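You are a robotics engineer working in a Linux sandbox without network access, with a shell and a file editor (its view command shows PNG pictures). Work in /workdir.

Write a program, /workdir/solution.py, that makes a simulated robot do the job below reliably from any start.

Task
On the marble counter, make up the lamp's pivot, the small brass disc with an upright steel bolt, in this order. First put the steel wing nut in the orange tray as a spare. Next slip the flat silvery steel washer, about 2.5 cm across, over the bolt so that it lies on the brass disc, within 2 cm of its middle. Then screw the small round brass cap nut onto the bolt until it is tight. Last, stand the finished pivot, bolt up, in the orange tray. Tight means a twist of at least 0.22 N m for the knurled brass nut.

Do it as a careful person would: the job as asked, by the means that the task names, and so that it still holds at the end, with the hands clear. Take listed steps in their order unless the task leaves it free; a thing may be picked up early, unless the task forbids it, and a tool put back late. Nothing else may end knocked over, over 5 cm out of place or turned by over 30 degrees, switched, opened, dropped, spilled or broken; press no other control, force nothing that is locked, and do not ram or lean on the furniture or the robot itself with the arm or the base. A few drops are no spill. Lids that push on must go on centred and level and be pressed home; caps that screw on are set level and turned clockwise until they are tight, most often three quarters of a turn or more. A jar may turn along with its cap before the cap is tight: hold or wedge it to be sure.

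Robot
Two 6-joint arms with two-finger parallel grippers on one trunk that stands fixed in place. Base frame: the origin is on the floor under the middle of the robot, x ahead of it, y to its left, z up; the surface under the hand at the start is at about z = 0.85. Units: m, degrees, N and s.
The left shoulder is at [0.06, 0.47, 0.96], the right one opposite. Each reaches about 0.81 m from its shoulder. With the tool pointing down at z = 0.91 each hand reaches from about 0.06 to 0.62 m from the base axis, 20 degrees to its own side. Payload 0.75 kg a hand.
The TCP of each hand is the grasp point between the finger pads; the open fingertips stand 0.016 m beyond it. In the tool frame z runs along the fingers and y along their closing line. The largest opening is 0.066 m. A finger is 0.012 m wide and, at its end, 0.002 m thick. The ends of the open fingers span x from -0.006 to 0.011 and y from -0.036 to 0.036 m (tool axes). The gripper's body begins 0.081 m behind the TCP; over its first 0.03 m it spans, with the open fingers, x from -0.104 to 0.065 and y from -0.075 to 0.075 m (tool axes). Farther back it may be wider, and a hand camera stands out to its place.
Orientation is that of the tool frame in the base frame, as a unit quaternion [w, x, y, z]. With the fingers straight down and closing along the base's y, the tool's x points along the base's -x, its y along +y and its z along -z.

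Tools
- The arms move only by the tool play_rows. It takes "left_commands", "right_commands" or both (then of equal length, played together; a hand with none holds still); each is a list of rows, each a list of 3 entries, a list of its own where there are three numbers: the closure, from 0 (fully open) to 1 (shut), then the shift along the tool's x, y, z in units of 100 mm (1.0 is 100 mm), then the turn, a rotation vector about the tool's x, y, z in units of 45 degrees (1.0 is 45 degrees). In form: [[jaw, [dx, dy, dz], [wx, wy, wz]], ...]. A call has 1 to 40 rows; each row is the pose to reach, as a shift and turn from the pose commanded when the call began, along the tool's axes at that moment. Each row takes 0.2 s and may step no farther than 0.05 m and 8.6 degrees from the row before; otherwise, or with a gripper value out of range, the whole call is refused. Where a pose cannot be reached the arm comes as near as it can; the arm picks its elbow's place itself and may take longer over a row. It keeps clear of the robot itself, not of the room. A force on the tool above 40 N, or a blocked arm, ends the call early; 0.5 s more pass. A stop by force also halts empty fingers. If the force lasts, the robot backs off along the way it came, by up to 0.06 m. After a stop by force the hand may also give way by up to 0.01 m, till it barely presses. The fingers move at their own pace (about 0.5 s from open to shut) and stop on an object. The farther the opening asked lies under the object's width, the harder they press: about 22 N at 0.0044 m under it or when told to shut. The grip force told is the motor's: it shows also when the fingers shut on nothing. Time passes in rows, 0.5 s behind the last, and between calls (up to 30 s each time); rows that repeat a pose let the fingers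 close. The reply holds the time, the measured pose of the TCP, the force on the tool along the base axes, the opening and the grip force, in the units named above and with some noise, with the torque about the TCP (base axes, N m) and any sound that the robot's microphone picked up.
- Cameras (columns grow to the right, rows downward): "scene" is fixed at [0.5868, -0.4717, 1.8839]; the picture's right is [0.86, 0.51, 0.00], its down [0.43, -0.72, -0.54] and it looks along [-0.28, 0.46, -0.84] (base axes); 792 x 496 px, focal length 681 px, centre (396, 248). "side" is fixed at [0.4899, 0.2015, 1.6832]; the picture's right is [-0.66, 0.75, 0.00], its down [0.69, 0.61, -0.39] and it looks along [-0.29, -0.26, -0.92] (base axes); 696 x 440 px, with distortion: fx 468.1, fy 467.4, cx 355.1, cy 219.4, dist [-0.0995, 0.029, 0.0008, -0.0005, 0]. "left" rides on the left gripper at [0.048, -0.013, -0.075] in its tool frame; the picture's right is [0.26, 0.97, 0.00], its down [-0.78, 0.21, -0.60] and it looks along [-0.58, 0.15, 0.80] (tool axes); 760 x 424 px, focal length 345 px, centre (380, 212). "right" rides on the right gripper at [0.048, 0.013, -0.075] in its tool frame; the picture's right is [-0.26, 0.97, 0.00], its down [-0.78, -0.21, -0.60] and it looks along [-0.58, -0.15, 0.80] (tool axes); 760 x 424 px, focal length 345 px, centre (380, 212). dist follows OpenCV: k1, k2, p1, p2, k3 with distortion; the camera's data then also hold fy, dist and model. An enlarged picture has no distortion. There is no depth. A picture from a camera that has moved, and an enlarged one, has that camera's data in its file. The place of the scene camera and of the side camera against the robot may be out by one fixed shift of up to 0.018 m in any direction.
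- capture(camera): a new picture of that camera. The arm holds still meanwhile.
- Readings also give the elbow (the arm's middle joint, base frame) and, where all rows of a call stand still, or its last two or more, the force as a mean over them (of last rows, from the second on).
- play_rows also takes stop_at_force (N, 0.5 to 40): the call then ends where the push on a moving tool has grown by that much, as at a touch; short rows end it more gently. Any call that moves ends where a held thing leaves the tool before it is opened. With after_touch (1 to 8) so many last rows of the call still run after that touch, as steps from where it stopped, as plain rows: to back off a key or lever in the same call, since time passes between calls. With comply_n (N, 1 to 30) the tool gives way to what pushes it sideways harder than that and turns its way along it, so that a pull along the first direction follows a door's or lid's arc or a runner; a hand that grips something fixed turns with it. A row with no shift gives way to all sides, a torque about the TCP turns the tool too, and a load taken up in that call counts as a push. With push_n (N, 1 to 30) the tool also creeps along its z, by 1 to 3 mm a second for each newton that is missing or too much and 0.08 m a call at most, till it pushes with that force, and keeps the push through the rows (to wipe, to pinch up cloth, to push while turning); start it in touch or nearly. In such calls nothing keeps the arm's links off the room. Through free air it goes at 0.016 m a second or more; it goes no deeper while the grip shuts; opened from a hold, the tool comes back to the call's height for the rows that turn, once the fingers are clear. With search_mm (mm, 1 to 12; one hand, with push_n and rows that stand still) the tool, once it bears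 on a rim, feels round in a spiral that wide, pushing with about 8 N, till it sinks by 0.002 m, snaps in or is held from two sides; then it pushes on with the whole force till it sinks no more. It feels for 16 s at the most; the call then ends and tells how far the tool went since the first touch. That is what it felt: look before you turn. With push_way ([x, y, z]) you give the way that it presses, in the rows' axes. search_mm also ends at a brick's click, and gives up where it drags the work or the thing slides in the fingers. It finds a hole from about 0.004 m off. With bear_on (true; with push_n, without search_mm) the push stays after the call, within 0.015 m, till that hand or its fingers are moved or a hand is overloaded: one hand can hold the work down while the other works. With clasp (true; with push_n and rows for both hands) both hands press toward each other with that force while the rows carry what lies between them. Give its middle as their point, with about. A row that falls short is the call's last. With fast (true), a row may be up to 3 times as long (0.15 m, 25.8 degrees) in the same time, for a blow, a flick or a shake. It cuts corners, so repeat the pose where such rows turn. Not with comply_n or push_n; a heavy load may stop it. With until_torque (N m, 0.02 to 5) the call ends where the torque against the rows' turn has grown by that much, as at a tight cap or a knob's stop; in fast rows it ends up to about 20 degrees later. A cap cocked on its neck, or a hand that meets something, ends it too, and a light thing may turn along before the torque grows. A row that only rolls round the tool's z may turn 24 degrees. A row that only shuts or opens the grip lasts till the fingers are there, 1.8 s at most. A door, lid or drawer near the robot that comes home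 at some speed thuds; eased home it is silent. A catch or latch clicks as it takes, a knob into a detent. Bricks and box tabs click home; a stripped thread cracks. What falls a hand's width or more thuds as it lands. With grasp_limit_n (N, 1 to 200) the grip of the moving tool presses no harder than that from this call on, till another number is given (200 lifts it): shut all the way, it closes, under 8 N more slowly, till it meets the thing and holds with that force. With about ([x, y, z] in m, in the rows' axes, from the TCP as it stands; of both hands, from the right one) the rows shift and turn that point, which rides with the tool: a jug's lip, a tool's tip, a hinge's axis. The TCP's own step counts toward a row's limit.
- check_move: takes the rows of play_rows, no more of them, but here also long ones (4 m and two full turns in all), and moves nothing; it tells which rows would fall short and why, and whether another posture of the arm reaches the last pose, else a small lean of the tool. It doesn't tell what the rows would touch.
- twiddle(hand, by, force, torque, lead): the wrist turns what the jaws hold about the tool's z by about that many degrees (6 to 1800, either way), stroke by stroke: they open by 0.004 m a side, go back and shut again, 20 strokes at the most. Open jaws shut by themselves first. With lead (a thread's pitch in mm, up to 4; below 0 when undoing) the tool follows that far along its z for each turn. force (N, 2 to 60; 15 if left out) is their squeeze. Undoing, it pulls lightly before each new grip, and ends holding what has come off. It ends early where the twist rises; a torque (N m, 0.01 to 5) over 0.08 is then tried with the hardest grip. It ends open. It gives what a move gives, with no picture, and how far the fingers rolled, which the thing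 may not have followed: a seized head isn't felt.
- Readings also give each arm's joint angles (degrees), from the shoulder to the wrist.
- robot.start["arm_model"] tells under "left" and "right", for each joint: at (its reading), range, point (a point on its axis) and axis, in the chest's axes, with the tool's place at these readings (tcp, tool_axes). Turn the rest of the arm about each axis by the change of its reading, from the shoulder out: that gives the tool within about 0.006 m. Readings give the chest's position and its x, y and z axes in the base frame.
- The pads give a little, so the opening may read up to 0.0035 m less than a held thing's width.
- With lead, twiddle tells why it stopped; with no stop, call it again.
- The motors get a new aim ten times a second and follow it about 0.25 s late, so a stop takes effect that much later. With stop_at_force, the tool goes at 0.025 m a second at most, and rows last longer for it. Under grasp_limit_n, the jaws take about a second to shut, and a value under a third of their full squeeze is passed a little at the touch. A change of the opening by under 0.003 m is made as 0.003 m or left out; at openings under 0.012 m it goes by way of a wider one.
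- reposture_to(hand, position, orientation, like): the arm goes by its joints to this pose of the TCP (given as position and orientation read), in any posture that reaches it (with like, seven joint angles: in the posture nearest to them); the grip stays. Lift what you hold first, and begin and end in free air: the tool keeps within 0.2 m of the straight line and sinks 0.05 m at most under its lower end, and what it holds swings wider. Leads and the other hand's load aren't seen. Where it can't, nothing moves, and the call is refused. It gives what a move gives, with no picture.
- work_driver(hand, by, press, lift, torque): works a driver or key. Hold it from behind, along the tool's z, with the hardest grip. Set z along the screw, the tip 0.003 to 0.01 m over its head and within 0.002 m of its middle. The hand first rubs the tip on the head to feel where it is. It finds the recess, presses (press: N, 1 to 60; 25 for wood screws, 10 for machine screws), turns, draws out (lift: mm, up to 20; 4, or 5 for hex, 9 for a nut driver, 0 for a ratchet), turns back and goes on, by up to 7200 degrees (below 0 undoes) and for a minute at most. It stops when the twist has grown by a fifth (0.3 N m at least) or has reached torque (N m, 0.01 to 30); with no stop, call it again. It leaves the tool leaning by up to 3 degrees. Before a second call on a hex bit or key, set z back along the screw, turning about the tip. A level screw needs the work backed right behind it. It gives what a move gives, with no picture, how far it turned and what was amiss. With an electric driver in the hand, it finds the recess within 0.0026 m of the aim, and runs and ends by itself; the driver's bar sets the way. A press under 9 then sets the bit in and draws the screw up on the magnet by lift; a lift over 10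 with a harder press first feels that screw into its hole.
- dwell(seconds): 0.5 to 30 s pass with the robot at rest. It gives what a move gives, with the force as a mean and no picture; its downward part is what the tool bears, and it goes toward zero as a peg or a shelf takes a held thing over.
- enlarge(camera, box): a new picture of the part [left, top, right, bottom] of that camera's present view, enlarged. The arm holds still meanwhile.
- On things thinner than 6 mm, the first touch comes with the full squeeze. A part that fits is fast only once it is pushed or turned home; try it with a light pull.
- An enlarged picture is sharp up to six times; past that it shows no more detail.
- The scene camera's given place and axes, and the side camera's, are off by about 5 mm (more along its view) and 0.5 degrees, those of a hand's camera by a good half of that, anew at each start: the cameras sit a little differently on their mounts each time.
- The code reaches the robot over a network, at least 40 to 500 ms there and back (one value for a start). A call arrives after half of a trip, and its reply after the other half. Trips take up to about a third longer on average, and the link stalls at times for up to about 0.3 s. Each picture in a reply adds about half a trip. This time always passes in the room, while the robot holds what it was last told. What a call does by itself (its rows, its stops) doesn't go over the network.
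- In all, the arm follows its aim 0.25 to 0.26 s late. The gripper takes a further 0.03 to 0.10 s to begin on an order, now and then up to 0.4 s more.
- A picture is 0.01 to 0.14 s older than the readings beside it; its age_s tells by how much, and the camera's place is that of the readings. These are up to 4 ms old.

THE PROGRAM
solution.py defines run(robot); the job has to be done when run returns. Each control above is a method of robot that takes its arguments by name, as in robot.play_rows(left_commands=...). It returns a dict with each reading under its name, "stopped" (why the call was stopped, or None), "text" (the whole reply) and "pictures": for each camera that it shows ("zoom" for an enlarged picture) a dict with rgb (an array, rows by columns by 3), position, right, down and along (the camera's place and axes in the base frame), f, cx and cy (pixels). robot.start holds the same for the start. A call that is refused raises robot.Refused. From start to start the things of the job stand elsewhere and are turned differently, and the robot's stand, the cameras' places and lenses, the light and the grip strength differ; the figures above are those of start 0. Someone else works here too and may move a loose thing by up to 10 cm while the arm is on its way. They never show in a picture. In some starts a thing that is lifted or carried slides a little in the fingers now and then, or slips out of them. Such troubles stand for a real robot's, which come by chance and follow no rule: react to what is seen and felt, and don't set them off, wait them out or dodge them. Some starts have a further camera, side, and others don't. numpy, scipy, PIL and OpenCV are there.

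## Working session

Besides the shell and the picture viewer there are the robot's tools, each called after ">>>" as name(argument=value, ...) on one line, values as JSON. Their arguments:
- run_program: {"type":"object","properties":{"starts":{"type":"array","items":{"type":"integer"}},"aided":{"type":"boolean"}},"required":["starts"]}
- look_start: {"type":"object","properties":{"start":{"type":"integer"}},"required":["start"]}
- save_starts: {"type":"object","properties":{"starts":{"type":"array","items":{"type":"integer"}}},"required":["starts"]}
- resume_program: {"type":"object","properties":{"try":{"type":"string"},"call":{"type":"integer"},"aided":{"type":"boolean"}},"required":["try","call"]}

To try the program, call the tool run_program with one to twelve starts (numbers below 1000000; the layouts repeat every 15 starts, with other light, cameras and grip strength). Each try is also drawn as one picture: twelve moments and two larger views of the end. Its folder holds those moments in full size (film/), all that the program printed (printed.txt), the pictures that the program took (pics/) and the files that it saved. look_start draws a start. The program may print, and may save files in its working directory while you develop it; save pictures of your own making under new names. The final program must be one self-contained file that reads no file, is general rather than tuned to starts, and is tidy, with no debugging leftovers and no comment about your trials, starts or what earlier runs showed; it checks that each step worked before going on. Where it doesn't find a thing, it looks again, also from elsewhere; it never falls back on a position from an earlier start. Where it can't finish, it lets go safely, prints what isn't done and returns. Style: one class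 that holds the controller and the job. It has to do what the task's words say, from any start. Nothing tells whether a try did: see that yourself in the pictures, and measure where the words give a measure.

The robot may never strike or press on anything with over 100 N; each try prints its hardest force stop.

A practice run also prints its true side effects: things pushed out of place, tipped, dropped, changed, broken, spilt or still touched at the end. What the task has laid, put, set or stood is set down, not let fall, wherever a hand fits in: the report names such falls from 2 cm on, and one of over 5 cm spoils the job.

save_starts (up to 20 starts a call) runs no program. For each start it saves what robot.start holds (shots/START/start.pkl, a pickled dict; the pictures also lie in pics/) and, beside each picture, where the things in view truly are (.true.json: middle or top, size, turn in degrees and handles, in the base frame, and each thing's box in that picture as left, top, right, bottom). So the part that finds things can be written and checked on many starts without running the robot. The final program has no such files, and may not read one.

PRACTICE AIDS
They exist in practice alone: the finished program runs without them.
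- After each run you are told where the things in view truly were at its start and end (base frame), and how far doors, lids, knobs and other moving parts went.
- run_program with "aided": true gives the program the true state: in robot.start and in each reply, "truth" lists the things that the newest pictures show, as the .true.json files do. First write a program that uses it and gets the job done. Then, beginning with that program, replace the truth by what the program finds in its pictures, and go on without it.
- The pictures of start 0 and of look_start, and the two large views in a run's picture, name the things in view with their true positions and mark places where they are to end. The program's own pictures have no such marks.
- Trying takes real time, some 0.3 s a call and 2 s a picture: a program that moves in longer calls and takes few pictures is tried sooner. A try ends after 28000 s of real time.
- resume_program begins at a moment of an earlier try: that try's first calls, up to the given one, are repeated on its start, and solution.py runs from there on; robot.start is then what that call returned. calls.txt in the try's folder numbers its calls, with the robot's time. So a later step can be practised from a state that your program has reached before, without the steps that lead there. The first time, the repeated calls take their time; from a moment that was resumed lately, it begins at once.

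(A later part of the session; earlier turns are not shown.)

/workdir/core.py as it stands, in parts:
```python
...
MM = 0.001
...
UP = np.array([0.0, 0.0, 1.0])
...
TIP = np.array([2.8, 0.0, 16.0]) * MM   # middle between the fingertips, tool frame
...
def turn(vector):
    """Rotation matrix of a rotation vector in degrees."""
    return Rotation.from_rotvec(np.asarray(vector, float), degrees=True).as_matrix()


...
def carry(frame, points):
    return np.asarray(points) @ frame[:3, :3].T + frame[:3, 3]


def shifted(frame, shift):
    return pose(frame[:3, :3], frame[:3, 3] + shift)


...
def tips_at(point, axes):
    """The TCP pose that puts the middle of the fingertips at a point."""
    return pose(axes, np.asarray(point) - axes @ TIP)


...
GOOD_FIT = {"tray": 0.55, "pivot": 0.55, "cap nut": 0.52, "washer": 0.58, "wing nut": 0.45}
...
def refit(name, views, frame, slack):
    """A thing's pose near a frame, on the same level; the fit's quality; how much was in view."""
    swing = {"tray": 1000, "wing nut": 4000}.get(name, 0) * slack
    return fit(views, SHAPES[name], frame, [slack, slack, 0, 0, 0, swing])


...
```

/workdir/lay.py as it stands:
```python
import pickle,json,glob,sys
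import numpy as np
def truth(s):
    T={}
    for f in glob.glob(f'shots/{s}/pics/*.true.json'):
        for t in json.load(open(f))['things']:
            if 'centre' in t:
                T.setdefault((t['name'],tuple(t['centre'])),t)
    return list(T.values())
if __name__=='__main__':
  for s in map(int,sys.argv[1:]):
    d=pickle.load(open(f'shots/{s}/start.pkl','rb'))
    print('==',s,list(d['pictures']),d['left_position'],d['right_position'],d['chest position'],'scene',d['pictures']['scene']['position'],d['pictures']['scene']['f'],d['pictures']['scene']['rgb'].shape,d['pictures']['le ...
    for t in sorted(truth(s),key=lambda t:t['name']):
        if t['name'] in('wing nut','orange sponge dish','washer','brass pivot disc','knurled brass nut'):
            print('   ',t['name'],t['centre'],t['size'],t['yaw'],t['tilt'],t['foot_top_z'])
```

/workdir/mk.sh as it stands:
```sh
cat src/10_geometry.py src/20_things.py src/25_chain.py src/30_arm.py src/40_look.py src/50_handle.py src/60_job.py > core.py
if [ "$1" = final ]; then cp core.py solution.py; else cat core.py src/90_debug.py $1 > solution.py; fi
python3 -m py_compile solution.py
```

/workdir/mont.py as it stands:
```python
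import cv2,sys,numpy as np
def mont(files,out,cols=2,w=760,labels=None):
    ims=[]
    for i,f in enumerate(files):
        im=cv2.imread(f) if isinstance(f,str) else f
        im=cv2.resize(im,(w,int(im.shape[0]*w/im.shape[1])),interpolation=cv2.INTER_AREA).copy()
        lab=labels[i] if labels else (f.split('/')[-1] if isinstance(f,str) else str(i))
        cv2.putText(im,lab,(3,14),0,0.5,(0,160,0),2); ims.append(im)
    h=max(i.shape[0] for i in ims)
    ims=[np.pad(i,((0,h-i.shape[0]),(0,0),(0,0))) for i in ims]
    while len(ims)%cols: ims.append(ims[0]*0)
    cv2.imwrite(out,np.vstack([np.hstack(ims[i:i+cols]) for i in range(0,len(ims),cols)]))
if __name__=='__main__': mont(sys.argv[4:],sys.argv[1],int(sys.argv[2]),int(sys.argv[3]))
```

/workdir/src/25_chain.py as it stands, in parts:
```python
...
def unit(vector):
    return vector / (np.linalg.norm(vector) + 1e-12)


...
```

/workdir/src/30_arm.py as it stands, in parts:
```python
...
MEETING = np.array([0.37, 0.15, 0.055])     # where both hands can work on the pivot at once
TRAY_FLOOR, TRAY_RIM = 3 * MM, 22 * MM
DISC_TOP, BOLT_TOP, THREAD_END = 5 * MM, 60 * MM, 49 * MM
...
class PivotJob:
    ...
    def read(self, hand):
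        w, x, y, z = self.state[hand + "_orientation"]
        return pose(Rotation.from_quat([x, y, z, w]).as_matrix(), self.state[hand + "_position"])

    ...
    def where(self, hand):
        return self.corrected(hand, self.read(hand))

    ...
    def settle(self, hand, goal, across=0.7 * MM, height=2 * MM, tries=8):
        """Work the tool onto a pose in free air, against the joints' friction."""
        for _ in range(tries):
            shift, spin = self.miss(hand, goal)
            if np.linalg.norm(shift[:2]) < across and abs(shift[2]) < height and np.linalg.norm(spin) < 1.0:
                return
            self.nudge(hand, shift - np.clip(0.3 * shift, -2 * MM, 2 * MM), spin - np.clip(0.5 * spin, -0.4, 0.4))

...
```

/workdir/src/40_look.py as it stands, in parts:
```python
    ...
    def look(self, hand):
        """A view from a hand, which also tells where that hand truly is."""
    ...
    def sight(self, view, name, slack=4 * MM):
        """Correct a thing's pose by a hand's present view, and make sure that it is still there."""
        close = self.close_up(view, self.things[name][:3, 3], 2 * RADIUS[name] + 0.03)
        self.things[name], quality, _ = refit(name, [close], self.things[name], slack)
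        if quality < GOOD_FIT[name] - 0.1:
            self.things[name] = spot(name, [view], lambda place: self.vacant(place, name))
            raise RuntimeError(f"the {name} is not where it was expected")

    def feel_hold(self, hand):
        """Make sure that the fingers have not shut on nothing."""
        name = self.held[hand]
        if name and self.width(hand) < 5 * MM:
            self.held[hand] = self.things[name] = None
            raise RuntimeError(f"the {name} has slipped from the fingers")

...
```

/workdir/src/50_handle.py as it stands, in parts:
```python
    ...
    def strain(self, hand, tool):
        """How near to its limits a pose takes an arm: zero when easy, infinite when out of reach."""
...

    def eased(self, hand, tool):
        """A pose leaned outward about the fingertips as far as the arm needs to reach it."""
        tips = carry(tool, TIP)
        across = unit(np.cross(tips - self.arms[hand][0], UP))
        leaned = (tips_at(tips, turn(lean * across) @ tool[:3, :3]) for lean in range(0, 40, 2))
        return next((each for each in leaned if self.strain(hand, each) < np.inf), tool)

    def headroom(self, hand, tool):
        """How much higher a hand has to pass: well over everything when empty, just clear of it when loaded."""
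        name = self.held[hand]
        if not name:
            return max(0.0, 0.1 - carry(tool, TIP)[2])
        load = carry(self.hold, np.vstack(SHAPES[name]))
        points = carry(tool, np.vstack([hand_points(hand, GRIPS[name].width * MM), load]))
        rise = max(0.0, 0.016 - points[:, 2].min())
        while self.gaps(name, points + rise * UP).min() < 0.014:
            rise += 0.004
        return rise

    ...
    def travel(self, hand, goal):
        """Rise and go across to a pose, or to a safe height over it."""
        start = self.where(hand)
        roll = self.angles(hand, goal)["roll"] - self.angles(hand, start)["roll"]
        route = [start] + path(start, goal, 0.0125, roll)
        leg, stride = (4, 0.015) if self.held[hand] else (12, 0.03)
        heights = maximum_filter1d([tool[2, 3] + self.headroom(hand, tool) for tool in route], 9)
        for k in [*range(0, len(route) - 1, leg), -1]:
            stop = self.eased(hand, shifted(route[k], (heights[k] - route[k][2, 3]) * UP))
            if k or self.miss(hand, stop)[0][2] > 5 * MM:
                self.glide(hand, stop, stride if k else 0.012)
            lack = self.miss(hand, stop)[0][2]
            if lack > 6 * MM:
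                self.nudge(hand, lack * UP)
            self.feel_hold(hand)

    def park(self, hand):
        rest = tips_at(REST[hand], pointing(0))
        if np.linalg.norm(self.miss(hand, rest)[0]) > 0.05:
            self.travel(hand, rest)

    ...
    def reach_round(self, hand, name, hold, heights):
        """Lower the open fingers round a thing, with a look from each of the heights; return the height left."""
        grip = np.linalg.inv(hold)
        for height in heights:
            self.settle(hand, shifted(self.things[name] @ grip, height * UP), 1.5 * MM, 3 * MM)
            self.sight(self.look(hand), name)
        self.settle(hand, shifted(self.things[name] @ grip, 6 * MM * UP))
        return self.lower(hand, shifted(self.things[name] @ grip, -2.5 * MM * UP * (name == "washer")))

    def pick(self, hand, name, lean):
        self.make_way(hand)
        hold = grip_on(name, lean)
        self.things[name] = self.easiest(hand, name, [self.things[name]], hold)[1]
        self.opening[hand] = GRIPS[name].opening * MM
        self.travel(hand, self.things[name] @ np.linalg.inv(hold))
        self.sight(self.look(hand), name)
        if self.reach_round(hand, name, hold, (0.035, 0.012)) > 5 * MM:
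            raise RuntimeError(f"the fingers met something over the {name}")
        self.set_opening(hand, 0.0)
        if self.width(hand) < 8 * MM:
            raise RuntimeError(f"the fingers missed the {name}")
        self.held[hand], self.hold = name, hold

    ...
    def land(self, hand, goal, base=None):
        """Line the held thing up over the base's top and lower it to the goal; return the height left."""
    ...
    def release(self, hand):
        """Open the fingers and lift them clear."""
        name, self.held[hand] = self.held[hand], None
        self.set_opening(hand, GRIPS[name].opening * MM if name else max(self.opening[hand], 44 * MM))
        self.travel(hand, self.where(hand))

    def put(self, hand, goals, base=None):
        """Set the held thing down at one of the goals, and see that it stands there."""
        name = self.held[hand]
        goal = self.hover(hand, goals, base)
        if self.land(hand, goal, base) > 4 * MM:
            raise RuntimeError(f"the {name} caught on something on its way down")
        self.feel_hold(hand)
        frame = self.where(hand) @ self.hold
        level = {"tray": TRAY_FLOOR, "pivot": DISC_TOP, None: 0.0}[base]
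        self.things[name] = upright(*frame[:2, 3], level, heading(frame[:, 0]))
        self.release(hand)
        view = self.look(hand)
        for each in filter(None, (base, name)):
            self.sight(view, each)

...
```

```bash
cd /workdir && cat src/60_job.py src/90_debug.py; cat fv.py
```

```text
    # ------------------------------------------------------------ the steps

    def offset(self, name, base):
        """Where a thing stands in another's frame."""
        return carry(np.linalg.inv(self.things[base]), self.things[name][:3, 3])

    def move(self, name, goals, base):
        """Take a thing to one of the goals, which are given in a base thing's frame."""
        self.find(base, name)
        self.put(self.fetch(name, lambda _: [self.things[base] @ goal for goal in goals]), goals, base)

    def stow_wing_nut(self):
        """Put the wing nut at one end of the tray, which leaves the other for the pivot."""
        self.move("wing nut", [upright(end * MM, 0, TRAY_FLOOR, yaw)
                               for end in (-32, 32) for yaw in range(45, 136, 15)], "tray")

    def ready_pivot(self):
        """Have the pivot stand where the left hand can work on it from straight above."""
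        self.find("pivot")
        if not self.plan("cap nut", *self.screwing_place(self.things["pivot"]), to_screw=True):
            spots = [frame for frame in self.free_spots("pivot", MEETING)
                     if self.plan("cap nut", *self.screwing_place(frame), to_screw=True)][:3]
            if not spots:
                raise RuntimeError("there is no room to work on the pivot")
            self.put(self.fetch("pivot", lambda _: spots), spots)

    @staticmethod
    def screwing_place(pivot):
        return pivot @ upright(z=BOLT_TOP + 0.03), [pivot @ upright(z=BOLT_TOP)]

    def lay_washer(self):
        self.ready_pivot()
        self.move("washer", [upright(z=DISC_TOP + 3 * MM)], "pivot")
        if np.linalg.norm(self.offset("washer", "pivot")[:2]) > 3 * MM:
            raise RuntimeError("the washer is not round the bolt")
        del self.things["washer"]

    def wind_back(self):
        """Roll the left wrist back to its stop; return by how much."""
        angle = -WRIST_STOP - self.angles("left", self.where("left"))["roll"]
        self.roll("left", angle)
        return angle

    def stroke(self, force):
        """Turn the gripped nut as far as the wrist goes, pressing the pivot down so that it stays."""
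        self.press("left", force)
        self.roll("left", 2 * WRIST_STOP, PITCH, 8.0)
        self.press("left", -force)

    def start_nut(self):
        """Set the cap nut on the bolt and turn it until a light pull lifts the pivot along."""
        self.ready_pivot()
        self.find("cap nut")
        entry = upright(z=BOLT_TOP - 4 * MM)
        self.fetch("cap nut", lambda _: [self.things["pivot"] @ entry], to_screw=True)
        for _ in range(3):
            goal = self.hover("left", [entry], "pivot")
            self.look("left")
            self.land("left", goal @ upright(yaw=-self.wind_back()), "pivot")
            self.stroke(6)
            seated = self.where("left")
            self.settle("left", shifted(seated, 8 * MM * UP), 2 * MM)
            view = self.look("left")
            lifted = self.where("left") @ np.linalg.inv(seated) @ self.things["pivot"]
            stays, follows = (refit("pivot", [view], frame, 1.5 * MM)[1] for frame in (self.things["pivot"], lifted))
            if follows > stays:
                self.lower("left", seated)
                self.held["left"] = None
                self.set_opening("left", GRIPS["cap nut"].opening * MM)
                del self.things["cap nut"]
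                return
        raise RuntimeError("the cap nut does not take the thread")

    def nut_height(self, view):
        """How high the cap nut's foot stands on the bolt."""
        frame = self.things["pivot"] @ upright(z=(BOLT_TOP + THREAD_END) / 2)
        frame, quality, _ = fit([self.close_up(view, frame[:3, 3], 0.06)], SHAPES["cap nut"], frame, [0, 0, 8 * MM])
        if quality < 0.3:
            raise RuntimeError("the cap nut does not show on the bolt")
        return frame[2, 3]

    def run_nut_down(self):
        """Turn the nut, stroke by stroke, until it has reached the end of the thread."""
        self.ready_pivot()
        self.opening["left"] = GRIPS["cap nut"].opening * MM
        if self.headroom("left", self.where("left")) < 0.02:
            self.make_way("left")
            self.travel("left", tips_at(self.things["pivot"][:3, 3], pointing(0)))
        force, before = 9, BOLT_TOP
        for _ in range(16):
            self.roll("left", -self.angles("left", self.where("left"))["roll"])
            view = self.look("left")
            self.sight(view, "pivot", 6 * MM)
            height = self.nut_height(view)
            if height > before - 0.5 * MM:
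                if height < THREAD_END + 1.8 * MM:
                    return
                force = min(force + 2, 15)
            before = height
            yaw = heading(-self.where("left")[:, 0])
            self.things["pivot"] = upright(*self.things["pivot"][:3, 3], yaw)
            grip = upright(z=height - 2 * MM) @ np.linalg.inv(grip_on("cap nut"))
            shift, spin = self.miss("left", self.things["pivot"] @ grip)
            if np.linalg.norm(shift[:2]) > 2 * MM or not -3.5 * MM < shift[2] < 6 * MM or np.linalg.norm(spin) > 2:
                self.reach_round("left", "pivot", np.linalg.inv(grip), (0.012,))
            self.wind_back()
            self.set_opening("left", 0.0)
            if self.width("left") < 20 * MM:
                raise RuntimeError("the fingers missed the cap nut")
            self.stroke(force)
        raise RuntimeError("the cap nut does not run down")

    def offer(self, disc, shift, across):
        """Have the left hand bring the pivot to a shift from a pose."""
        self.settle("left", shifted(disc, shift) @ np.linalg.inv(self.hold), across, 1.5 * MM)
        self.feel_hold("left")

    def tighten(self):
        """Hold the disc by its rim in the right hand, and turn the nut with the left until it is tight."""
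        self.ready_pivot()
        self.fetch("pivot", lambda start: [start], to_screw=True)
        away = heading(MEETING - self.arms["right"][0])
        jaws = pointing(away, 47)
        axis, forward = -jaws[:, 0], jaws[:, 2]
        disc = pose(pointing(away - 75, -43, away) @ self.hold[:3, :3], MEETING)
        self.travel("left", shifted(disc, 0.03 * axis) @ np.linalg.inv(self.hold))
        self.sight_hold(self.look("left"))
        self.offer(disc, 0.03 * axis, 1.5 * MM)
        self.opening["right"] = OPENING
        self.travel("right", tips_at(MEETING - 0.07 * forward, jaws))
        try:
            for ahead in (-0.04, 0.0, 0.03):
                self.look("right")
                self.settle("right", tips_at(MEETING + ahead * forward, jaws), 2.5 * MM, 3 * MM)
            for above in (0.018, 0.009):
                self.sight_hold(self.look("left"))
                believed = self.where("left") @ self.hold
                seen, quality, _ = fit([self.look("right")], SHAPES["pivot"], believed, [5 * MM] * 3)
                if quality < GOOD_FIT["pivot"]:
                    raise RuntimeError("the disc does not show between the fingers")
                disc[:3, 3] = carry(self.where("right"), TIP + [2 * MM, 0, -0.03]) + (believed - seen)[:3, 3]
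                self.offer(disc, above * axis, 0.4 * MM)
            self.offer(disc, 0 * axis, MM)
            self.offer(disc, 0.012 * forward, MM)
            self.set_opening("right", 0.0)
            if self.width("right") < 58 * MM:
                raise RuntimeError("the fingers missed the disc's rim")
            twists = []
            for _ in range(14):
                self.roll("left", 5.0, pace=3.0)
                twists.append((np.array(self.state["left_wrist_torque"]) - self.state["right_wrist_torque"]) @ axis / 2)
        finally:
            self.set_opening("right", OPENING)
            for above in (0.0, 0.015, 0.03):
                self.offer(disc, above * axis, 2 * MM)
            self.settle("right", tips_at(MEETING - 0.07 * forward, jaws), 0.01, 0.01)
            self.park("right")
        print("Twist on the nut (N m):", np.round(twists, 2))
        self.clear_hands()
        return max(twists)

    def screw_nut(self):
        self.run_nut_down()
        if self.tighten() < TIGHT:
            raise RuntimeError("the cap nut is not tight yet")

    def stow_pivot(self):
        """Stand the pivot in the free end of the tray."""
        self.find("tray")
        end = np.sign(self.offset("wing nut", "tray")[0])
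        self.move("pivot", [upright(-16 * MM * end, 0, TRAY_FLOOR)], "tray")

    def withdraw(self):
        self.clear_hands()
        for hand in HANDS:
            self.park(hand)

    def attempt(self, step):
        """Do a step, starting afresh when it goes wrong; tell whether it worked."""
        for again in range(6):
            try:
                if again:
                    self.clear_hands()
                step()
                return True
            except (RuntimeError, self.robot.Refused) as trouble:
                print(f"Trouble: {trouble}.")
        return False

    def work(self):
        steps = [(self.survey, "find the things"),
                 (self.stow_wing_nut, "put the wing nut in the tray"),
                 (self.lay_washer, "slip the washer over the bolt"),
                 (self.start_nut, "start the cap nut on the bolt"),
                 (self.screw_nut, "screw the cap nut tight"),
                 (self.stow_pivot, "stand the pivot in the tray")]
        while steps and self.attempt(steps[0][0]):
            print(f"Done: {steps.pop(0)[1]}.")
        self.attempt(self.withdraw)
        for _, task in steps:
            print(f"Not done: {task}.")


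def run(robot):
    PivotJob(robot).work()


import pickle, time as _time, traceback, io, os, builtins
np.set_printoptions(precision=2, suppress=True, linewidth=220)
_LOG, _OUT, _FITS, _STATES, _DEPTH = [], [], [], {}, [0]
_T0 = _time.time()
_NAMES = {'tray': 'orange sponge dish', 'pivot': 'brass pivot disc', 'cap nut': 'knurled brass nut', 'washer': 'washer', 'wing nut': 'wing nut'}
def say(*a): _OUT.append('%d %s' % (len(_LOG) - 1, ' ' * _DEPTH[0]) + ' '.join(str(x) for x in a))
def print(*a): builtins.print(*a); say('##', *a)
def mm(v): return '(' + ' '.join('%.1f' % (x * 1000) for x in v) + ')'
def r1(v, d=1): return '(' + ' '.join('%.*f' % (d, x) for x in v) + ')'
def _strip(o): return dict(o, pictures={c: {k: v for k, v in p.items() if k != 'rgb'} for c, p in o['pictures'].items()})
_call = PivotJob.call
def _logged(self, tool, **k):
    if not _LOG: _LOG.append(('start', {}, _strip(self.robot.start)))
    o = _call(self, tool, **k); _LOG.append((tool, k, _strip(o)))
    for p in o['pictures'].values(): p['n'] = len(_LOG) - 1
    extra = [l for l in o['text'].split('\n') if not l.startswith(('clock', 'left_', 'right_', 'chest', 'left joints', 'right joints', 'taken', 'stops so far')) and 'times; it has' not in l]
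    if extra: say('!!', tool, ' | '.join(extra)[:400])
    return o
PivotJob.call = _logged
_view_of = view_of
def view_of(p, f): return dict(_view_of(p, f), n=p.get('n'))
_fit = fit
def fit(views, solids, frame, spread, plane=np.eye(3)):
    r = _fit(views, solids, frame, spread, plane)
    _FITS.append(dict(at=len(_LOG) - 1, views=[(v['n'], v['K'], v['T'].copy()) for v in views], solids=solids, frame=frame.copy(), spread=spread, plane=plane, result=(r[0].copy(),) + r[1:])); return r
_locate = locate_camera
def locate_camera(v, m):
    ok = _locate(v, m)
    if not ok: say('!! not located', v['n'])
    return ok
def truth(job, name):
    for t in job.state.get('truth', []):
        if t['name'] == _NAMES.get(name) and 'centre' in t: return '%s@%s t%d y%d' % (name[:3], r1((np.array(t['centre']) - [0, 0, .85]) * 1000, 0), t['tilt'], t['yaw'])
    return ''
def st(j, h):
    s = j.state; T = j.where(h)
    return '%s tips%s z%s r%.0f lag%s F%s w%.1f' % (h[0].upper(), mm(carry(T, TIP)), r1(np.degrees(np.arcsin(T[:2, 2]))), -s[h + '_joint angles'][6], r1((j.aim[h] - j.read(h))[:3, 3] * 1000, 0), r1(s[h + '_wrist_force'], 0), s[h + '_width'] * 1000)
def q(): return 'q%.2f/%.2f' % _FITS[-1]['result'][1:]
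def _wrap(name, tell, before=None):
    f = getattr(PivotJob, name, None)
    if f is None: return
    def g(j, *a, **k):
        n = len(_LOG)
        if before:
            say('>', name, before(j, *a), 't%.0f' % (_time.time() - _T0)); _DEPTH[0] += 1
            _STATES[max(n - 1, 0)] = pickle.dumps({k: v for k, v in j.__dict__.items() if k not in ('robot', 'state', 'marble', 'first_pictures')})
        r = 'RAISED'
        try:
            r = f(j, *a, **k); return r
        finally:
            if before: _DEPTH[0] -= 1
            try:
                if tell: say(name, 'x%d' % (len(_LOG) - n), tell(j, r, *a))
            except Exception as e: say(name, 'RAISED' if isinstance(r, str) else repr(e), q())
    setattr(PivotJob, name, g)
for _n in ('survey', 'stow_wing_nut', 'lay_washer', 'start_nut', 'run_nut_down', 'tighten', 'stow_pivot', 'withdraw', 'clear_hands', 'put', 'pick', 'find'):
    _wrap(_n, None, lambda j, *a: ' '.join(str(x) for x in a if isinstance(x, (str, int))))
_wrap('survey', lambda j, r: ' '.join('%s%s' % (n, mm(f[:2, 3]) if f is not None else None) for n, f in j.things.items()))
_wrap('travel', lambda j, r, h, g: st(j, h) + ' ' + truth(j, j.held[h]))
_wrap('settle', lambda j, r, h, g, *a: 'miss' + mm(j.miss(h, g)[0]) + ' ' + st(j, h))
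_wrap('lower', lambda j, r, h, g, *a: 'miss' + mm(j.miss(h, g)[0]) + ' ' + st(j, h) + ' ' + truth(j, j.held[h]))
_wrap('press', lambda j, r, h, f: '%g ' % f + st(j, h))
_wrap('set_opening', lambda j, r, h, o: st(j, h) + ' grip%.0f' % j.state[h + '_grip_force'])
_wrap('stroke', lambda j, r, *a: truth(j, 'cap nut') + ' ' + truth(j, 'pivot'))
_wrap('sight', lambda j, r, v, n, *a: '%s %s at%s moved%s %s' % (n, q(), mm(j.things[n][:2, 3]), mm((_FITS[-1]['result'][0] - _FITS[-1]['frame'])[:2, 3]), truth(j, n)) + (' ' + truth(j, 'cap nut') if n == 'pivot' and 'cap nut' not in j.things else ''))
_wrap('sight_hold', lambda j, r, v: '%s hold%s up%s %s' % (q(), mm(j.hold[:3, 3]), r1(np.degrees(np.arcsin(j.hold[:2, 2]))), truth(j, j.held[v['hand']])))
_wrap('nut_height', lambda j, r, v: '%s %.1f' % (q(), r * 1000))
def resume(robot, folder, n):
    j = PivotJob.__new__(PivotJob); d = pickle.load(open('/workdir/runs/%s/debug.pkl' % folder, 'rb'))
    j.__dict__.update(pickle.loads(d['states'][n]), robot=robot, state=robot.start, first_pictures=d['first'], marble=tuple(m.astype(np.float32) for m in d['marble'])); return j
def run(robot):
    j = None
    try:
        if 'experiment' in globals():
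            j = prepare(robot); experiment(j)
        else:
            j = PivotJob(robot); j.work()
    except Exception: print(traceback.format_exc())
    say('real time %.0f' % (_time.time() - _T0), 'clock', j and j.state['clock'])
    open('out.txt', 'w').write('\n'.join(_OUT) + '\n')
    pickle.dump(_LOG, open('log.pkl', 'wb'))
    pickle.dump(dict(fits=_FITS, states=_STATES, first=j.first_pictures, marble=j.marble and [m.astype(np.float16) for m in j.marble]), open('debug.pkl', 'wb'))
"""fv.py run:at[,at..] ...  overlays of logged fits"""
import pickle,glob,sys,functools
from core import *
from mont import mont
np.set_printoptions(precision=2,suppress=True,linewidth=200)
@functools.lru_cache(None)
def load(run):
    d='runs/'+run; L=pickle.load(open(d+'/log.pkl','rb')); D=pickle.load(open(d+'/debug.pkl','rb'))
    F=sorted(glob.glob(d+'/pics/*.png'),key=lambda f:int(f.split('/')[-1].split('_')[0])); F=[f for f in F if not f.split('/')[-1].startswith('000')]
    I=[i for i,(n,k,o) in enumerate(L) if i and o['pictures']]
    return dict(zip(I,F[len(F)-len(I):])),D['fits']
def views(run,f): return [dict(rgb=cv2.imread(load(run)[0][n])[:,:,::-1].copy(),K=K,T=T,n=n) for n,K,T in f['views']]
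def name_of(f): return next(n for n,s in SHAPES.items() if len(s)==len(f['solids']) and len(s[0])==len(f['solids'][0]) and abs(np.ptp(s[0][:,0])-np.ptp(f['solids'][0][:,0]))<.006) if len(f['solids'])<3 else 'wing nut'
def overlay(v,solids,F,size=300):
    p,_=contour(v,solids,F,40); uv=project(v,carry(F,p)); c=(uv.max(0)+uv.min(0))/2; r=(uv.max(0)-uv.min(0)).max()*0.65; k=size/2/r
    im=cv2.warpAffine(v['rgb'][:,:,::-1],np.array([[k,0,size/2-k*c[0]],[0,k,size/2-k*c[1]]]),(size,size),flags=cv2.INTER_CUBIC)
    for u in (uv-c)*k+size/2: cv2.circle(im,(int(round(u[0])),int(round(u[1]))),1,(255,0,0),-1)
    return im
if __name__=='__main__':
    ims=[];labs=[]
    for a in sys.argv[1:]:
        run,ats=a.split(':')
        for at in map(int,ats.split(',')):
            f=[f for f in load(run)[1] if f['at']==at][-1]
            ims.append(overlay(views(run,f)[0],f['solids'],f['result'][0])); labs.append('%s:%d q%.2f'%(run[4:],at,f['result'][1]))
    mont(ims,'v/a.jpg',min(5,len(ims)),300,labs)
```

```bash
cd /workdir && cut -c1-210 runs/016_start3/out.txt | head -120
```

```text
-1 > survey  t0
30 survey x31 tray(330.3 -61.9) pivot(406.1 172.3) cap nut(327.0 202.0) washer(365.8 44.1) wing nut(445.6 73.0)
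30 ## Done: find the things.
30 > stow_wing_nut  t64
30  > find tray wing nut t64
30  > pick left wing nut 0 t65
33   travel x3 R tips(251.2 -377.2 161.6) z(-0.3 0.6) r-25 lag(-1 -3 -0) F(10 5 6) w65.9 
35   travel x2 L tips(447.6 74.0 101.5) z(-0.0 -0.1) r-79 lag(-2 -1 -1) F(-20 22 -9) w25.5 
38   sight x1 wing nut q0.63/1.00 at(445.9 73.3) moved(0.3 0.2) win@(447 71 10) t0 y-148
44   settle x6 miss(-0.4 0.7 -0.0) L tips(446.3 72.6 37.0) z(-0.1 -0.3) r-78 lag(2 1 18) F(20 -22 1) w25.5
47   sight x1 wing nut q0.53/1.00 at(445.9 73.1) moved(0.0 -0.2) win@(447 71 10) t0 y-148
51   settle x4 miss(0.3 -1.3 2.6) L tips(445.6 74.4 11.4) z(-0.1 0.3) r-78 lag(-2 -1 -2) F(-13 14 -1) w25.5
54   sight x1 wing nut q0.47/1.00 at(446.0 73.0) moved(0.1 -0.1) win@(447 71 10) t0 y-148
56   settle x2 miss(-0.3 0.3 0.6) L tips(446.4 72.7 7.4) z(-0.2 0.2) r-78 lag(-2 -1 -0) F(7 -6 5) w25.5
59   lower x3 miss(0.6 0.5 1.6) L tips(445.4 72.5 0.4) z(0.0 -0.1) r-78 lag(-1 -0 -0) F(10 -10 8) w25.9 
60   set_opening x1 L tips(445.3 72.6 0.4) z(0.0 -0.1) r-78 lag(-1 -0 -0) F(-6 9 1) w11.8 grip25
60  > put left tray t131
65   travel x5 L tips(332.3 -28.1 35.7) z(-0.1 0.3) r-61 lag(-1 -2 0) F(-9 18 -2) w11.8 win@(336 -29 43) t2 y178
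68   sight_hold x1 q0.65/0.88 hold(3.2 -0.1 17.4) up(-1.8 -0.0) win@(336 -30 42) t2 y178
68   sight x0 tray q0.84/0.37 at(330.6 -62.3) moved(0.3 -0.4) tra@(332 -63 11) t0 y88
71   settle x3 miss(-0.7 -0.2 1.7) L tips(332.6 -30.1 30.7) z(1.6 0.4) r-61 lag(-1 -2 23) F(4 -8 -6) w11.8
74   sight_hold x1 q0.65/0.87 hold(3.0 -0.3 16.7) up(-0.9 -0.0) win@(334 -31 38) t2 y177
74   sight x0 tray q0.68/0.53 at(330.9 -61.6) moved(0.3 0.7) tra@(332 -63 11) t0 y88
79   settle x5 miss(-0.2 0.2 1.4) L tips(332.1 -29.6 25.3) z(0.8 0.0) r-61 lag(-1 2 2) F(-0 1 1) w11.8
88   press x1 -4 L tips(333.0 -30.5 6.2) z(1.2 -0.4) r-61 lag(-1 -1 -3) F(-3 7 4) w11.8
88   lower x9 miss(-1.2 1.2 -2.5) L tips(333.0 -30.5 6.2) z(1.2 -0.4) r-61 lag(-1 -1 -3) F(-3 7 4) w11.8 win@(334 -31 13) t0 y178
89   set_opening x1 L tips(332.3 -31.2 6.2) z(1.1 -0.6) r-61 lag(-1 0 -3) F(-5 10 2) w24.8 grip0
91   travel x2 L tips(332.8 -31.0 100.9) z(3.0 -4.1) r-61 lag(-1 -0 -1) F(-14 25 -8) w24.8 
94   sight x1 tray q0.90/0.55 at(330.8 -63.0) moved(-0.2 -1.4) tra@(332 -64 11) t0 y88
95   sight x1 wing nut q0.76/1.00 at(333.9 -30.1) moved(1.1 0.7) win@(334 -31 14) t0 y178
95 ## Done: put the wing nut in the tray.
95 > lay_washer  t205
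95  > find pivot t205
95  > find pivot washer t205
95  > pick left washer 0 t205
98   travel x3 L tips(365.3 41.5 100.0) z(0.1 0.0) r5 lag(0 3 16) F(10 -15 -0) w37.7 
101   sight x1 washer q0.94/1.00 at(365.9 44.3) moved(0.1 0.2) was@(367 43 1) t0 y-88
103   settle x2 miss(-0.3 -1.1 -1.5) L tips(366.2 45.4 36.5) z(-0.1 0.1) r6 lag(-0 1 -7) F(2 -4 7) w37.7
106   sight x1 washer q0.92/1.00 at(365.9 44.4) moved(0.0 0.1) was@(367 43 1) t0 y-88
108   settle x2 miss(-0.5 -0.7 1.5) L tips(366.5 45.1 10.5) z(-0.1 -0.1) r5 lag(-2 0 -5) F(4 -4 6) w37.7
111   sight x1 washer q0.93/1.00 at(366.0 44.2) moved(0.1 -0.2) was@(367 43 1) t0 y-88
115   settle x4 miss(0.1 0.6 1.2) L tips(365.9 43.7 4.8) z(-0.0 -0.1) r5 lag(-0 -1 -2) F(-1 3 3) w37.7
121   press x1 -4 L tips(366.6 43.2 0.7) z(0.5 -0.5) r5 lag(-2 0 -7) F(-1 2 8) w37.7
121   lower x6 miss(-0.6 1.0 -3.2) L tips(366.6 43.2 0.7) z(0.5 -0.5) r5 lag(-2 0 -7) F(-1 2 8) w37.7 
122   set_opening x1 L tips(367.2 43.6 0.6) z(0.6 -0.5) r5 lag(-2 0 -7) F(-3 5 6) w22.9 grip25
122  > put left pivot t245
126   travel x4 L tips(406.0 170.6 77.2) z(-0.1 0.1) r4 lag(0 2 11) F(16 -14 2) w22.9 was@(406 170 79) t2 y-72
129   sight_hold x1 q0.82/0.84 hold(4.3 0.2 15.2) up(-1.0 -0.0) was@(406 170 79) t2 y-72
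130   sight x1 pivot q0.76/0.93 at(406.0 172.2) moved(-0.1 -0.1) piv@(408 170 30) t0 y-119
131   settle x1 miss(1.0 0.3 -1.7) L tips(406.0 170.7 70.0) z(-0.0 -0.5) r4 lag(0 2 11) F(15 -13 2) w22.9
134   sight_hold x1 q0.85/0.83 hold(4.1 0.1 15.8) up(-0.6 0.0) was@(407 170 71) t1 y-72
135   sight x1 pivot q0.74/0.93 at(405.9 172.2) moved(-0.1 0.1) piv@(408 170 30) t0 y-119
140   settle x5 miss(0.2 -0.1 -1.4) L tips(406.6 171.3 65.3) z(0.7 -0.7) r4 lag(0 -0 5) F(-2 3 -4) w22.9
161   lower x21 miss(0.3 -0.5 -0.3) L tips(406.5 171.7 8.2) z(0.6 -0.4) r4 lag(-2 -0 -6) F(3 -2 5) w22.9 was@(407 170 9) t1 y-73
162   set_opening x1 L tips(406.1 171.8 6.7) z(0.4 -0.4) r4 lag(-2 -0 -4) F(0 -0 5) w37.7 grip0
164   travel x2 L tips(405.1 171.8 96.8) z(0.1 -0.3) r4 lag(1 0 3) F(1 -2 1) w37.7 
167   sight x1 pivot q0.86/0.93 at(406.0 172.3) moved(0.1 0.1) piv@(408 170 30) t0 y-119
168   sight x1 washer q0.60/1.00 at(405.3 172.7) moved(-0.4 0.0) was@(407 170 6) t0 y-73
168 ## Done: slip the washer over the bolt.
168 > start_nut  t335
168  > find pivot t335
168  > find cap nut t335
168  > pick left cap nut 0 t335
169   travel x1 L tips(326.6 202.4 102.0) z(0.1 -0.1) r-0 lag(-1 1 6) F(12 -11 2) w44.0 
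172   sight x1 cap nut q0.64/1.00 at(327.0 201.7) moved(-0.1 -0.2) cap@(330 200 9) t0 y-90
174   settle x2 miss(-0.6 0.5 -1.3) L tips(326.2 202.6 37.8) z(0.4 -0.3) r0 lag(-1 1 -6) F(2 -0 7) w44.0
177   sight x1 cap nut q0.63/1.00 at(327.3 201.6) moved(0.3 -0.1) cap@(330 200 9) t0 y-90
178   settle x1 miss(-0.5 0.3 -2.5) L tips(326.3 202.8 16.0) z(-0.0 0.1) r0 lag(-2 1 -6) F(0 0 7) w44.0
181   sight x1 cap nut q0.65/1.00 at(327.2 201.6) moved(-0.1 0.0) cap@(330 200 9) t0 y-90
183   settle x2 miss(0.1 0.0 -0.6) L tips(325.6 203.0 8.1) z(0.1 -0.2) r-0 lag(-2 1 -7) F(1 -1 6) w44.0
185   lower x2 miss(0.2 0.3 -0.4) L tips(325.6 202.7 1.9) z(0.0 -0.0) r-0 lag(-1 2 -6) F(1 -1 6) w44.0 
186   set_opening x1 L tips(325.7 202.8 1.4) z(0.1 -0.2) r-0 lag(-2 2 -6) F(2 -2 9) w26.3 grip25
190  travel x4 L tips(402.5 174.0 80.7) z(0.1 -0.3) r3 lag(2 -0 -1) F(-14 11 -3) w26.3 cap@(406 171 88) t0 y-89
196  sight_hold x1 q0.57/0.50 hold(0.1 0.4 18.5) up(-0.0 -0.0) cap@(410 168 88) t0 y68
197  sight x1 pivot q0.72/0.95 at(405.8 172.5) moved(-0.2 0.2) piv@(408 170 30) t0 y-119
203  settle x6 miss(0.7 -0.4 0.7) L tips(406.5 170.5 70.8) z(-0.3 0.3) r-154 lag(1 -0 4) F(-8 7 -5) w26.3
206  sight_hold x1 q0.57/0.52 hold(0.3 0.5 17.9) up(-0.0 -0.0) cap@(408 169 79) t0 y67
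207  sight x1 pivot q0.69/0.93 at(405.8 172.6) moved(-0.1 0.1) piv@(408 170 30) t0 y-119
213  settle x6 miss(0.1 -0.4 1.2) L tips(407.0 170.8 64.7) z(0.1 0.0) r-154 lag(-0 -0 2) F(7 -5 4) w26.3
222  press x1 -4 L tips(407.8 169.8 59.5) z(0.6 -0.5) r-154 lag(-2 1 -8) F(-1 1 8) w26.3
222  lower x9 miss(-0.6 0.7 -1.6) L tips(407.8 169.8 59.5) z(0.6 -0.5) r-154 lag(-2 1 -8) F(-1 1 8) w26.3 cap@(409 169 67) t0 y67
223  press x1 6 L tips(407.9 169.8 59.4) z(0.6 -0.5) r-154 lag(-3 3 -15) F(3 -2 16) w26.3
226  press x1 -6 L tips(407.3 171.2 56.6) z(0.3 -0.3) r166 lag(0 1 -7) F(2 -2 10) w26.3
226  stroke x4 cap@(408 170 66) t0 y108 piv@(408 170 30) t0 y-120
228  settle x2 miss(1.1 -0.1 1.6) L tips(406.3 171.4 63.0) z(0.1 -0.2) r166 lag(3 -1 15) F(5 -4 -6) w26.3
235  lower x5 miss(-1.0 0.3 -0.1) L tips(408.3 171.0 56.7) z(0.6 -0.6) r166 lag(-2 1 -6) F(3 -2 6) w26.3 cap@(408 170 66) t0 y108
236  set_opening x1 L tips(407.1 171.8 54.8) z(0.4 -0.4) r166 lag(-1 0 -4) F(-2 2 2) w44.0 grip0
236 ## Done: start the cap nut on the bolt.
236 > run_nut_down  t487
236  > find pivot t487
237  !! play_rows left hand out of reach, approached as far as the arm can: row 1 (row 1: joint 6 at its end (1 is at the shoulder); short by 0.001 m and 9.0 degrees)
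237 ## Trouble: the left wrist was stopped.
237 > clear_hands  t488
238  set_opening x1 L tips(406.6 171.0 54.4) z(0.6 -0.2) r175 lag(0 0 0) F(3 -1 4) w44.0 grip0
241  travel x3 L tips(406.4 169.2 99.9) z(0.2 -0.0) r175 lag(-0 2 12) F(14 -12 2) w44.0 
241 > run_nut_down  t494
241  > find pivot t494
242  !! play_rows left hand out of reach, approached as far as the arm can: row 2 (row 2: joint 6 at its end (1 is at the shoulder); short by 0.003 m and 7.0 degrees)
243  !! play_rows left hand out of reach, approached as far as the arm can: row 2 (row 2: joint 6 at its end (1 is at the shoulder); short by 0.001 m and 7.0 degrees)
243  travel x2 L tips(405.0 168.5 99.6) z(0.6 0.2) r175 lag(0 0 0) F(5 -4 -3) w44.0 
243 ## Trouble: the left hand was stopped on its way.
243 > clear_hands  t497
243 > run_nut_down  t497
243  > find pivot t497
244  !! play_rows left hand out of reach, approached as far as the arm can: row 2 (row 2: joint 6 at its end (1 is at the shoulder); short by 0.001 m and 7.0 degrees)
245  !! play_rows left hand out of reach, approached as far as the arm can: row 2 (row 2: joint 6 at its end (1 is at the shoulder); short by 0.002 m and 7.0 degrees)
245  travel x2 L tips(403.7 167.2 99.7) z(0.9 0.5) r175 lag(0 0 0) F(9 -6 -2) w44.0 
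245 ## Trouble: the left hand was stopped on its way.
245 > clear_hands  t499
245 > run_nut_down  t499
245  > find pivot t499
246  !! play_rows left hand out of reach, approached as far as the arm can: row 2 (row 2: joint 6 at its end (1 is at the shoulder); short by 0.001 m and 7.0 degrees)
247  !! play_rows left hand out of reach, approached as far as the arm can: row 2 (row 2: joint 6 at its end (1 is at the shoulder); short by 0.001 m and 7.0 degrees)
247  travel x2 L tips(402.8 166.4 100.3) z(1.1 0.8) r175 lag(0 0 0) F(10 -7 -0) w44.0 
247 ## Trouble: the left hand was stopped on its way.
247 > clear_hands  t502
247 > run_nut_down  t502
247  > find pivot t502
248  !! play_rows left hand out of reach, approached as far as the arm can: row 2 (row 2: joint 6 at its end (1 is at the shoulder); short by 0.001 m and 7.0 degrees)
249  !! play_rows left hand out of reach, approached as far as the arm can: row 2 (row 2: joint 6 at its end (1 is at the shoulder); short by 0.001 m and 7.0 degrees)
```

```bash
cd /workdir && cat plan_test.py; python3 plan_test.py 2>&1 | tail -20; nproc
```

```text
import pickle,time,sys
from core import *
from lay import truth
N={'tray':'orange sponge dish','pivot':'brass pivot disc','cap nut':'knurled brass nut','washer':'washer','wing nut':'wing nut'}
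class R: pass
def job(s):
    r=R(); r.start=pickle.load(open(f'shots/{s}/start.pkl','rb')); j=PivotJob(r); T={t['name']:t for t in truth(s)}
    j.things={n:upright(*T[t]['centre'][:2],0,T[t]['yaw']) if t in T else None for n,t in N.items()}
    j.area=np.percentile([f[:2,3] for f in j.things.values() if f is not None],[0,100],axis=0).T
    return j
def show(j,name,goals,screw=False):
    t=time.time(); w=j.plan(name,j.things[name],goals,screw)
    if not w: print(name,None,end=' | '); return None
    a=j.easiest(w[0],name,[j.things[name]],grip_on(name,w[1])); b=j.easiest(w[0],name,goals,grip_on(name,w[1]))
    print(name[:4],w[0][0],w[1],'%.1f %.1f (%.1fs)'%(a[0],b[0],time.time()-t),end=' | '); return b[1]
if __name__=='__main__':
  for s in range(15):
    j=job(s); print(s,end=': ')
    if any(f is None for f in j.things.values()): print('missing'); continue
    T=j.things
    g=show(j,'wing nut',[T['tray']@upright(e*MM,0,TRAY_FLOOR,y) for e in(-32,32) for y in range(45,136,15)])
    if g is not None: T['wing nut']=g
    show(j,'washer',[T['pivot']@upright(z=.008)]); del T['washer']
    print(j.plan('cap nut',*j.screwing_place(T['pivot']),to_screw=True) is not None,end=' ')
    show(j,'cap nut',[T['pivot']@upright(z=.056)],True); del T['cap nut']
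    show(j,'pivot',[T['pivot']],True)
    show(j,'pivot',[T['tray']@upright(-.016*np.sign(j.offset('wing nut','tray')[0]),0,.003)]); print(len(j.free_spots('pivot',MEETING)))
0: wing l 10 0.0 2.2 (0.3s) | wash l 0 0.0 1.5 (0.2s) | True cap  l 0 0.0 0.0 (0.1s) | pivo l 0 0.0 0.0 (0.0s) | pivo l 10 0.0 0.5 (0.3s) | 12
1: wing r -20 0.6 1.4 (0.2s) | wash l 0 0.0 1.5 (0.2s) | True cap  l 0 0.0 0.0 (0.1s) | pivo l 0 0.0 0.0 (0.0s) | pivo l 20 0.0 0.2 (0.3s) | 12
2: wing r 0 0.0 1.7 (0.2s) | wash l 0 0.0 1.5 (0.2s) | True cap  l 0 0.0 0.0 (0.1s) | pivo l 0 0.0 0.0 (0.1s) | pivo l 40 0.2 0.0 (0.2s) | 12
3: wing l 0 0.3 2.3 (0.2s) | wash l 0 0.0 1.5 (0.2s) | True cap  l 0 0.0 0.0 (0.1s) | pivo l 0 0.0 0.0 (0.1s) | pivo l 20 0.0 0.0 (0.3s) | 12
4: wing l 0 0.0 1.6 (0.2s) | wash l 0 0.0 1.5 (0.2s) | True cap  l 0 0.0 0.0 (0.1s) | pivo l 0 0.0 0.0 (0.0s) | pivo l 10 0.0 0.0 (0.2s) | 12
5: wing r 0 0.0 1.6 (0.2s) | wash l 0 0.0 1.5 (0.2s) | True cap  l 0 0.0 0.0 (0.1s) | pivo l 0 0.0 0.0 (0.0s) | pivo l 30 0.1 0.1 (0.3s) | 12
6: wing l 30 0.3 1.5 (0.2s) | wash l 0 0.1 1.5 (0.2s) | True cap  l 0 0.0 0.0 (0.1s) | pivo l 0 0.0 0.0 (0.0s) | pivo l 20 0.0 0.9 (0.3s) | 12
7: wing l 0 0.3 1.6 (0.2s) | wash l 0 0.0 1.5 (0.2s) | True cap  l 0 0.0 0.0 (0.1s) | pivo l 0 0.0 0.0 (0.0s) | pivo l 0 0.0 0.1 (0.3s) | 12
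8: wing r 0 0.2 1.6 (0.2s) | wash l 0 0.0 1.5 (0.3s) | True cap  l 0 0.0 0.0 (0.1s) | pivo l 0 0.0 0.0 (0.0s) | pivo l 20 0.0 0.8 (0.2s) | 12
9: wing r 0 0.1 1.6 (0.2s) | wash l 0 0.0 1.5 (0.2s) | True cap  l 0 0.0 0.0 (0.1s) | pivo l 0 0.0 0.0 (0.0s) | pivo r 30 0.0 0.0 (0.2s) | 12
10: wing r 30 0.1 1.8 (0.2s) | wash l 0 0.0 1.5 (0.2s) | True cap  l 0 0.0 0.0 (0.1s) | pivo l 0 0.0 0.0 (0.0s) | pivo l 40 0.2 0.2 (0.2s) | 12
11: wing r 30 0.1 1.6 (0.2s) | wash l 0 0.0 1.5 (0.2s) | True cap  l 0 0.0 0.0 (0.1s) | pivo l 0 0.0 0.0 (0.0s) | pivo r 20 0.5 0.0 (0.3s) | 12
12: wing r -20 0.5 1.5 (0.2s) | wash l 0 0.0 1.5 (0.2s) | True cap  l 0 0.0 0.0 (0.1s) | pivo l 0 0.0 0.0 (0.0s) | pivo r 30 0.5 0.0 (0.2s) | 12
13: wing l 10 0.0 2.2 (0.2s) | wash l 0 0.0 1.5 (0.3s) | True cap  l 0 0.0 0.0 (0.1s) | pivo l 0 0.0 0.0 (0.0s) | pivo l 20 0.0 0.0 (0.3s) | 12
14: wing r 0 0.3 1.6 (0.2s) | wash l 0 0.0 1.5 (0.2s) | True cap  l 0 0.0 0.0 (0.1s) | pivo l 0 0.0 0.0 (0.0s) | pivo l 10 0.0 0.3 (0.2s) | 12
2
```

```bash
cd /workdir && cat > ed.py <<'EOF'
def sub(path, old, new):
    s=open(path).read(); assert s.count(old)==1, (path, s.count(old), old[:60]); open(path,'w').write(s.replace(old,new))
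def between(path, a, b, new):
    s=open(path).read(); assert s.count(a)==1,(path,s.count(a),a); i=s.index(a); j=s.index(b,i+1) if b else len(s); open(path,'w').write(s[:i]+new+s[j:])
EOF
python3 - <<'EOF'
from ed import *
H='src/50_handle.py'; L='src/40_look.py'; J='src/60_job.py'
between(H,'    def eased(','    def headroom(','''    def aloft(self, hand, tool, rise=0.0):
        """A pose drawn back along the fingers by a rise, and leaned outward as far as the arm needs to reach it."""
        tips = carry(tool, TIP)
        across = unit(np.cross(tips - self.arms[hand][0], UP))
        leaned = [turn(lean * across) @ tool[:3, :3] for lean in range(0, 40, 2)]
        options = [tips_at(tips + rise * axes[:, 2] / min(axes[2, 2], -0.5), axes) for axes in leaned]
        return next((option for option in options if self.strain(hand, option) < np.inf), options[0])

''')
sub(H,'self.eased(hand, shifted','self.aloft(hand, shifted')
sub(H,'return max(0.0, 0.1 - carry(tool, TIP)[2])','return max(0.0, CLEAR_HEIGHT - carry(tool, TIP)[2])')
sub('src/30_arm.py','TRAY_FLOOR, TRAY_RIM','CLEAR_HEIGHT = 0.1                          # of empty fingertips on their way\nTRAY_FLOOR, TRAY_RIM')
sub(H,'    def park(self, hand):','''    def overlook(self, hand, tool):
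        """Take the empty hand to where it looks down along its fingers at a tool pose; return the view."""
        self.travel(hand, self.aloft(hand, tool, CLEAR_HEIGHT - carry(tool, TIP)[2]))
        return self.look(hand)

    def park(self, hand):''')
sub(H,'self.settle(hand, shifted(self.things[name] @ grip, height * UP), 1.5 * MM, 3 * MM)','self.settle(hand, self.aloft(hand, self.things[name] @ grip, height), 1.5 * MM, 3 * MM)')
sub(H,'''        self.travel(hand, self.things[name] @ np.linalg.inv(hold))
        self.sight(self.look(hand), name)
''','''        self.sight(self.overlook(hand, self.things[name] @ np.linalg.inv(hold)), name)
''')
sub(H,'''        """Open the fingers and lift them clear."""''','''        """Open the fingers, lift them clear and return a view of where they were."""''')
sub(H,'''        self.travel(hand, self.where(hand))

    def put''','''        return self.overlook(hand, self.where(hand))

    def put''')
sub(H,'''        self.release(hand)
        view = self.look(hand)
''','''        view = self.release(hand)
''')
sub(H,'if self.land(hand, goal, base) > 4 * MM:','if self.land(hand, goal, base) > 6 * MM:')
between(L,'''        self.things[name], quality, _ = refit(name, [close]''','    def feel_hold','''        frame, quality, seen = refit(name, [close], self.things[name], slack)
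        self.things[name] = frame if quality > GOOD_FIT[name] - 0.1 or not seen else None
        if self.things[name] is None:
            raise RuntimeError(f"the {name} is not where it was expected")

''')
EOF
sh mk.sh
```

```text
(no output)
```

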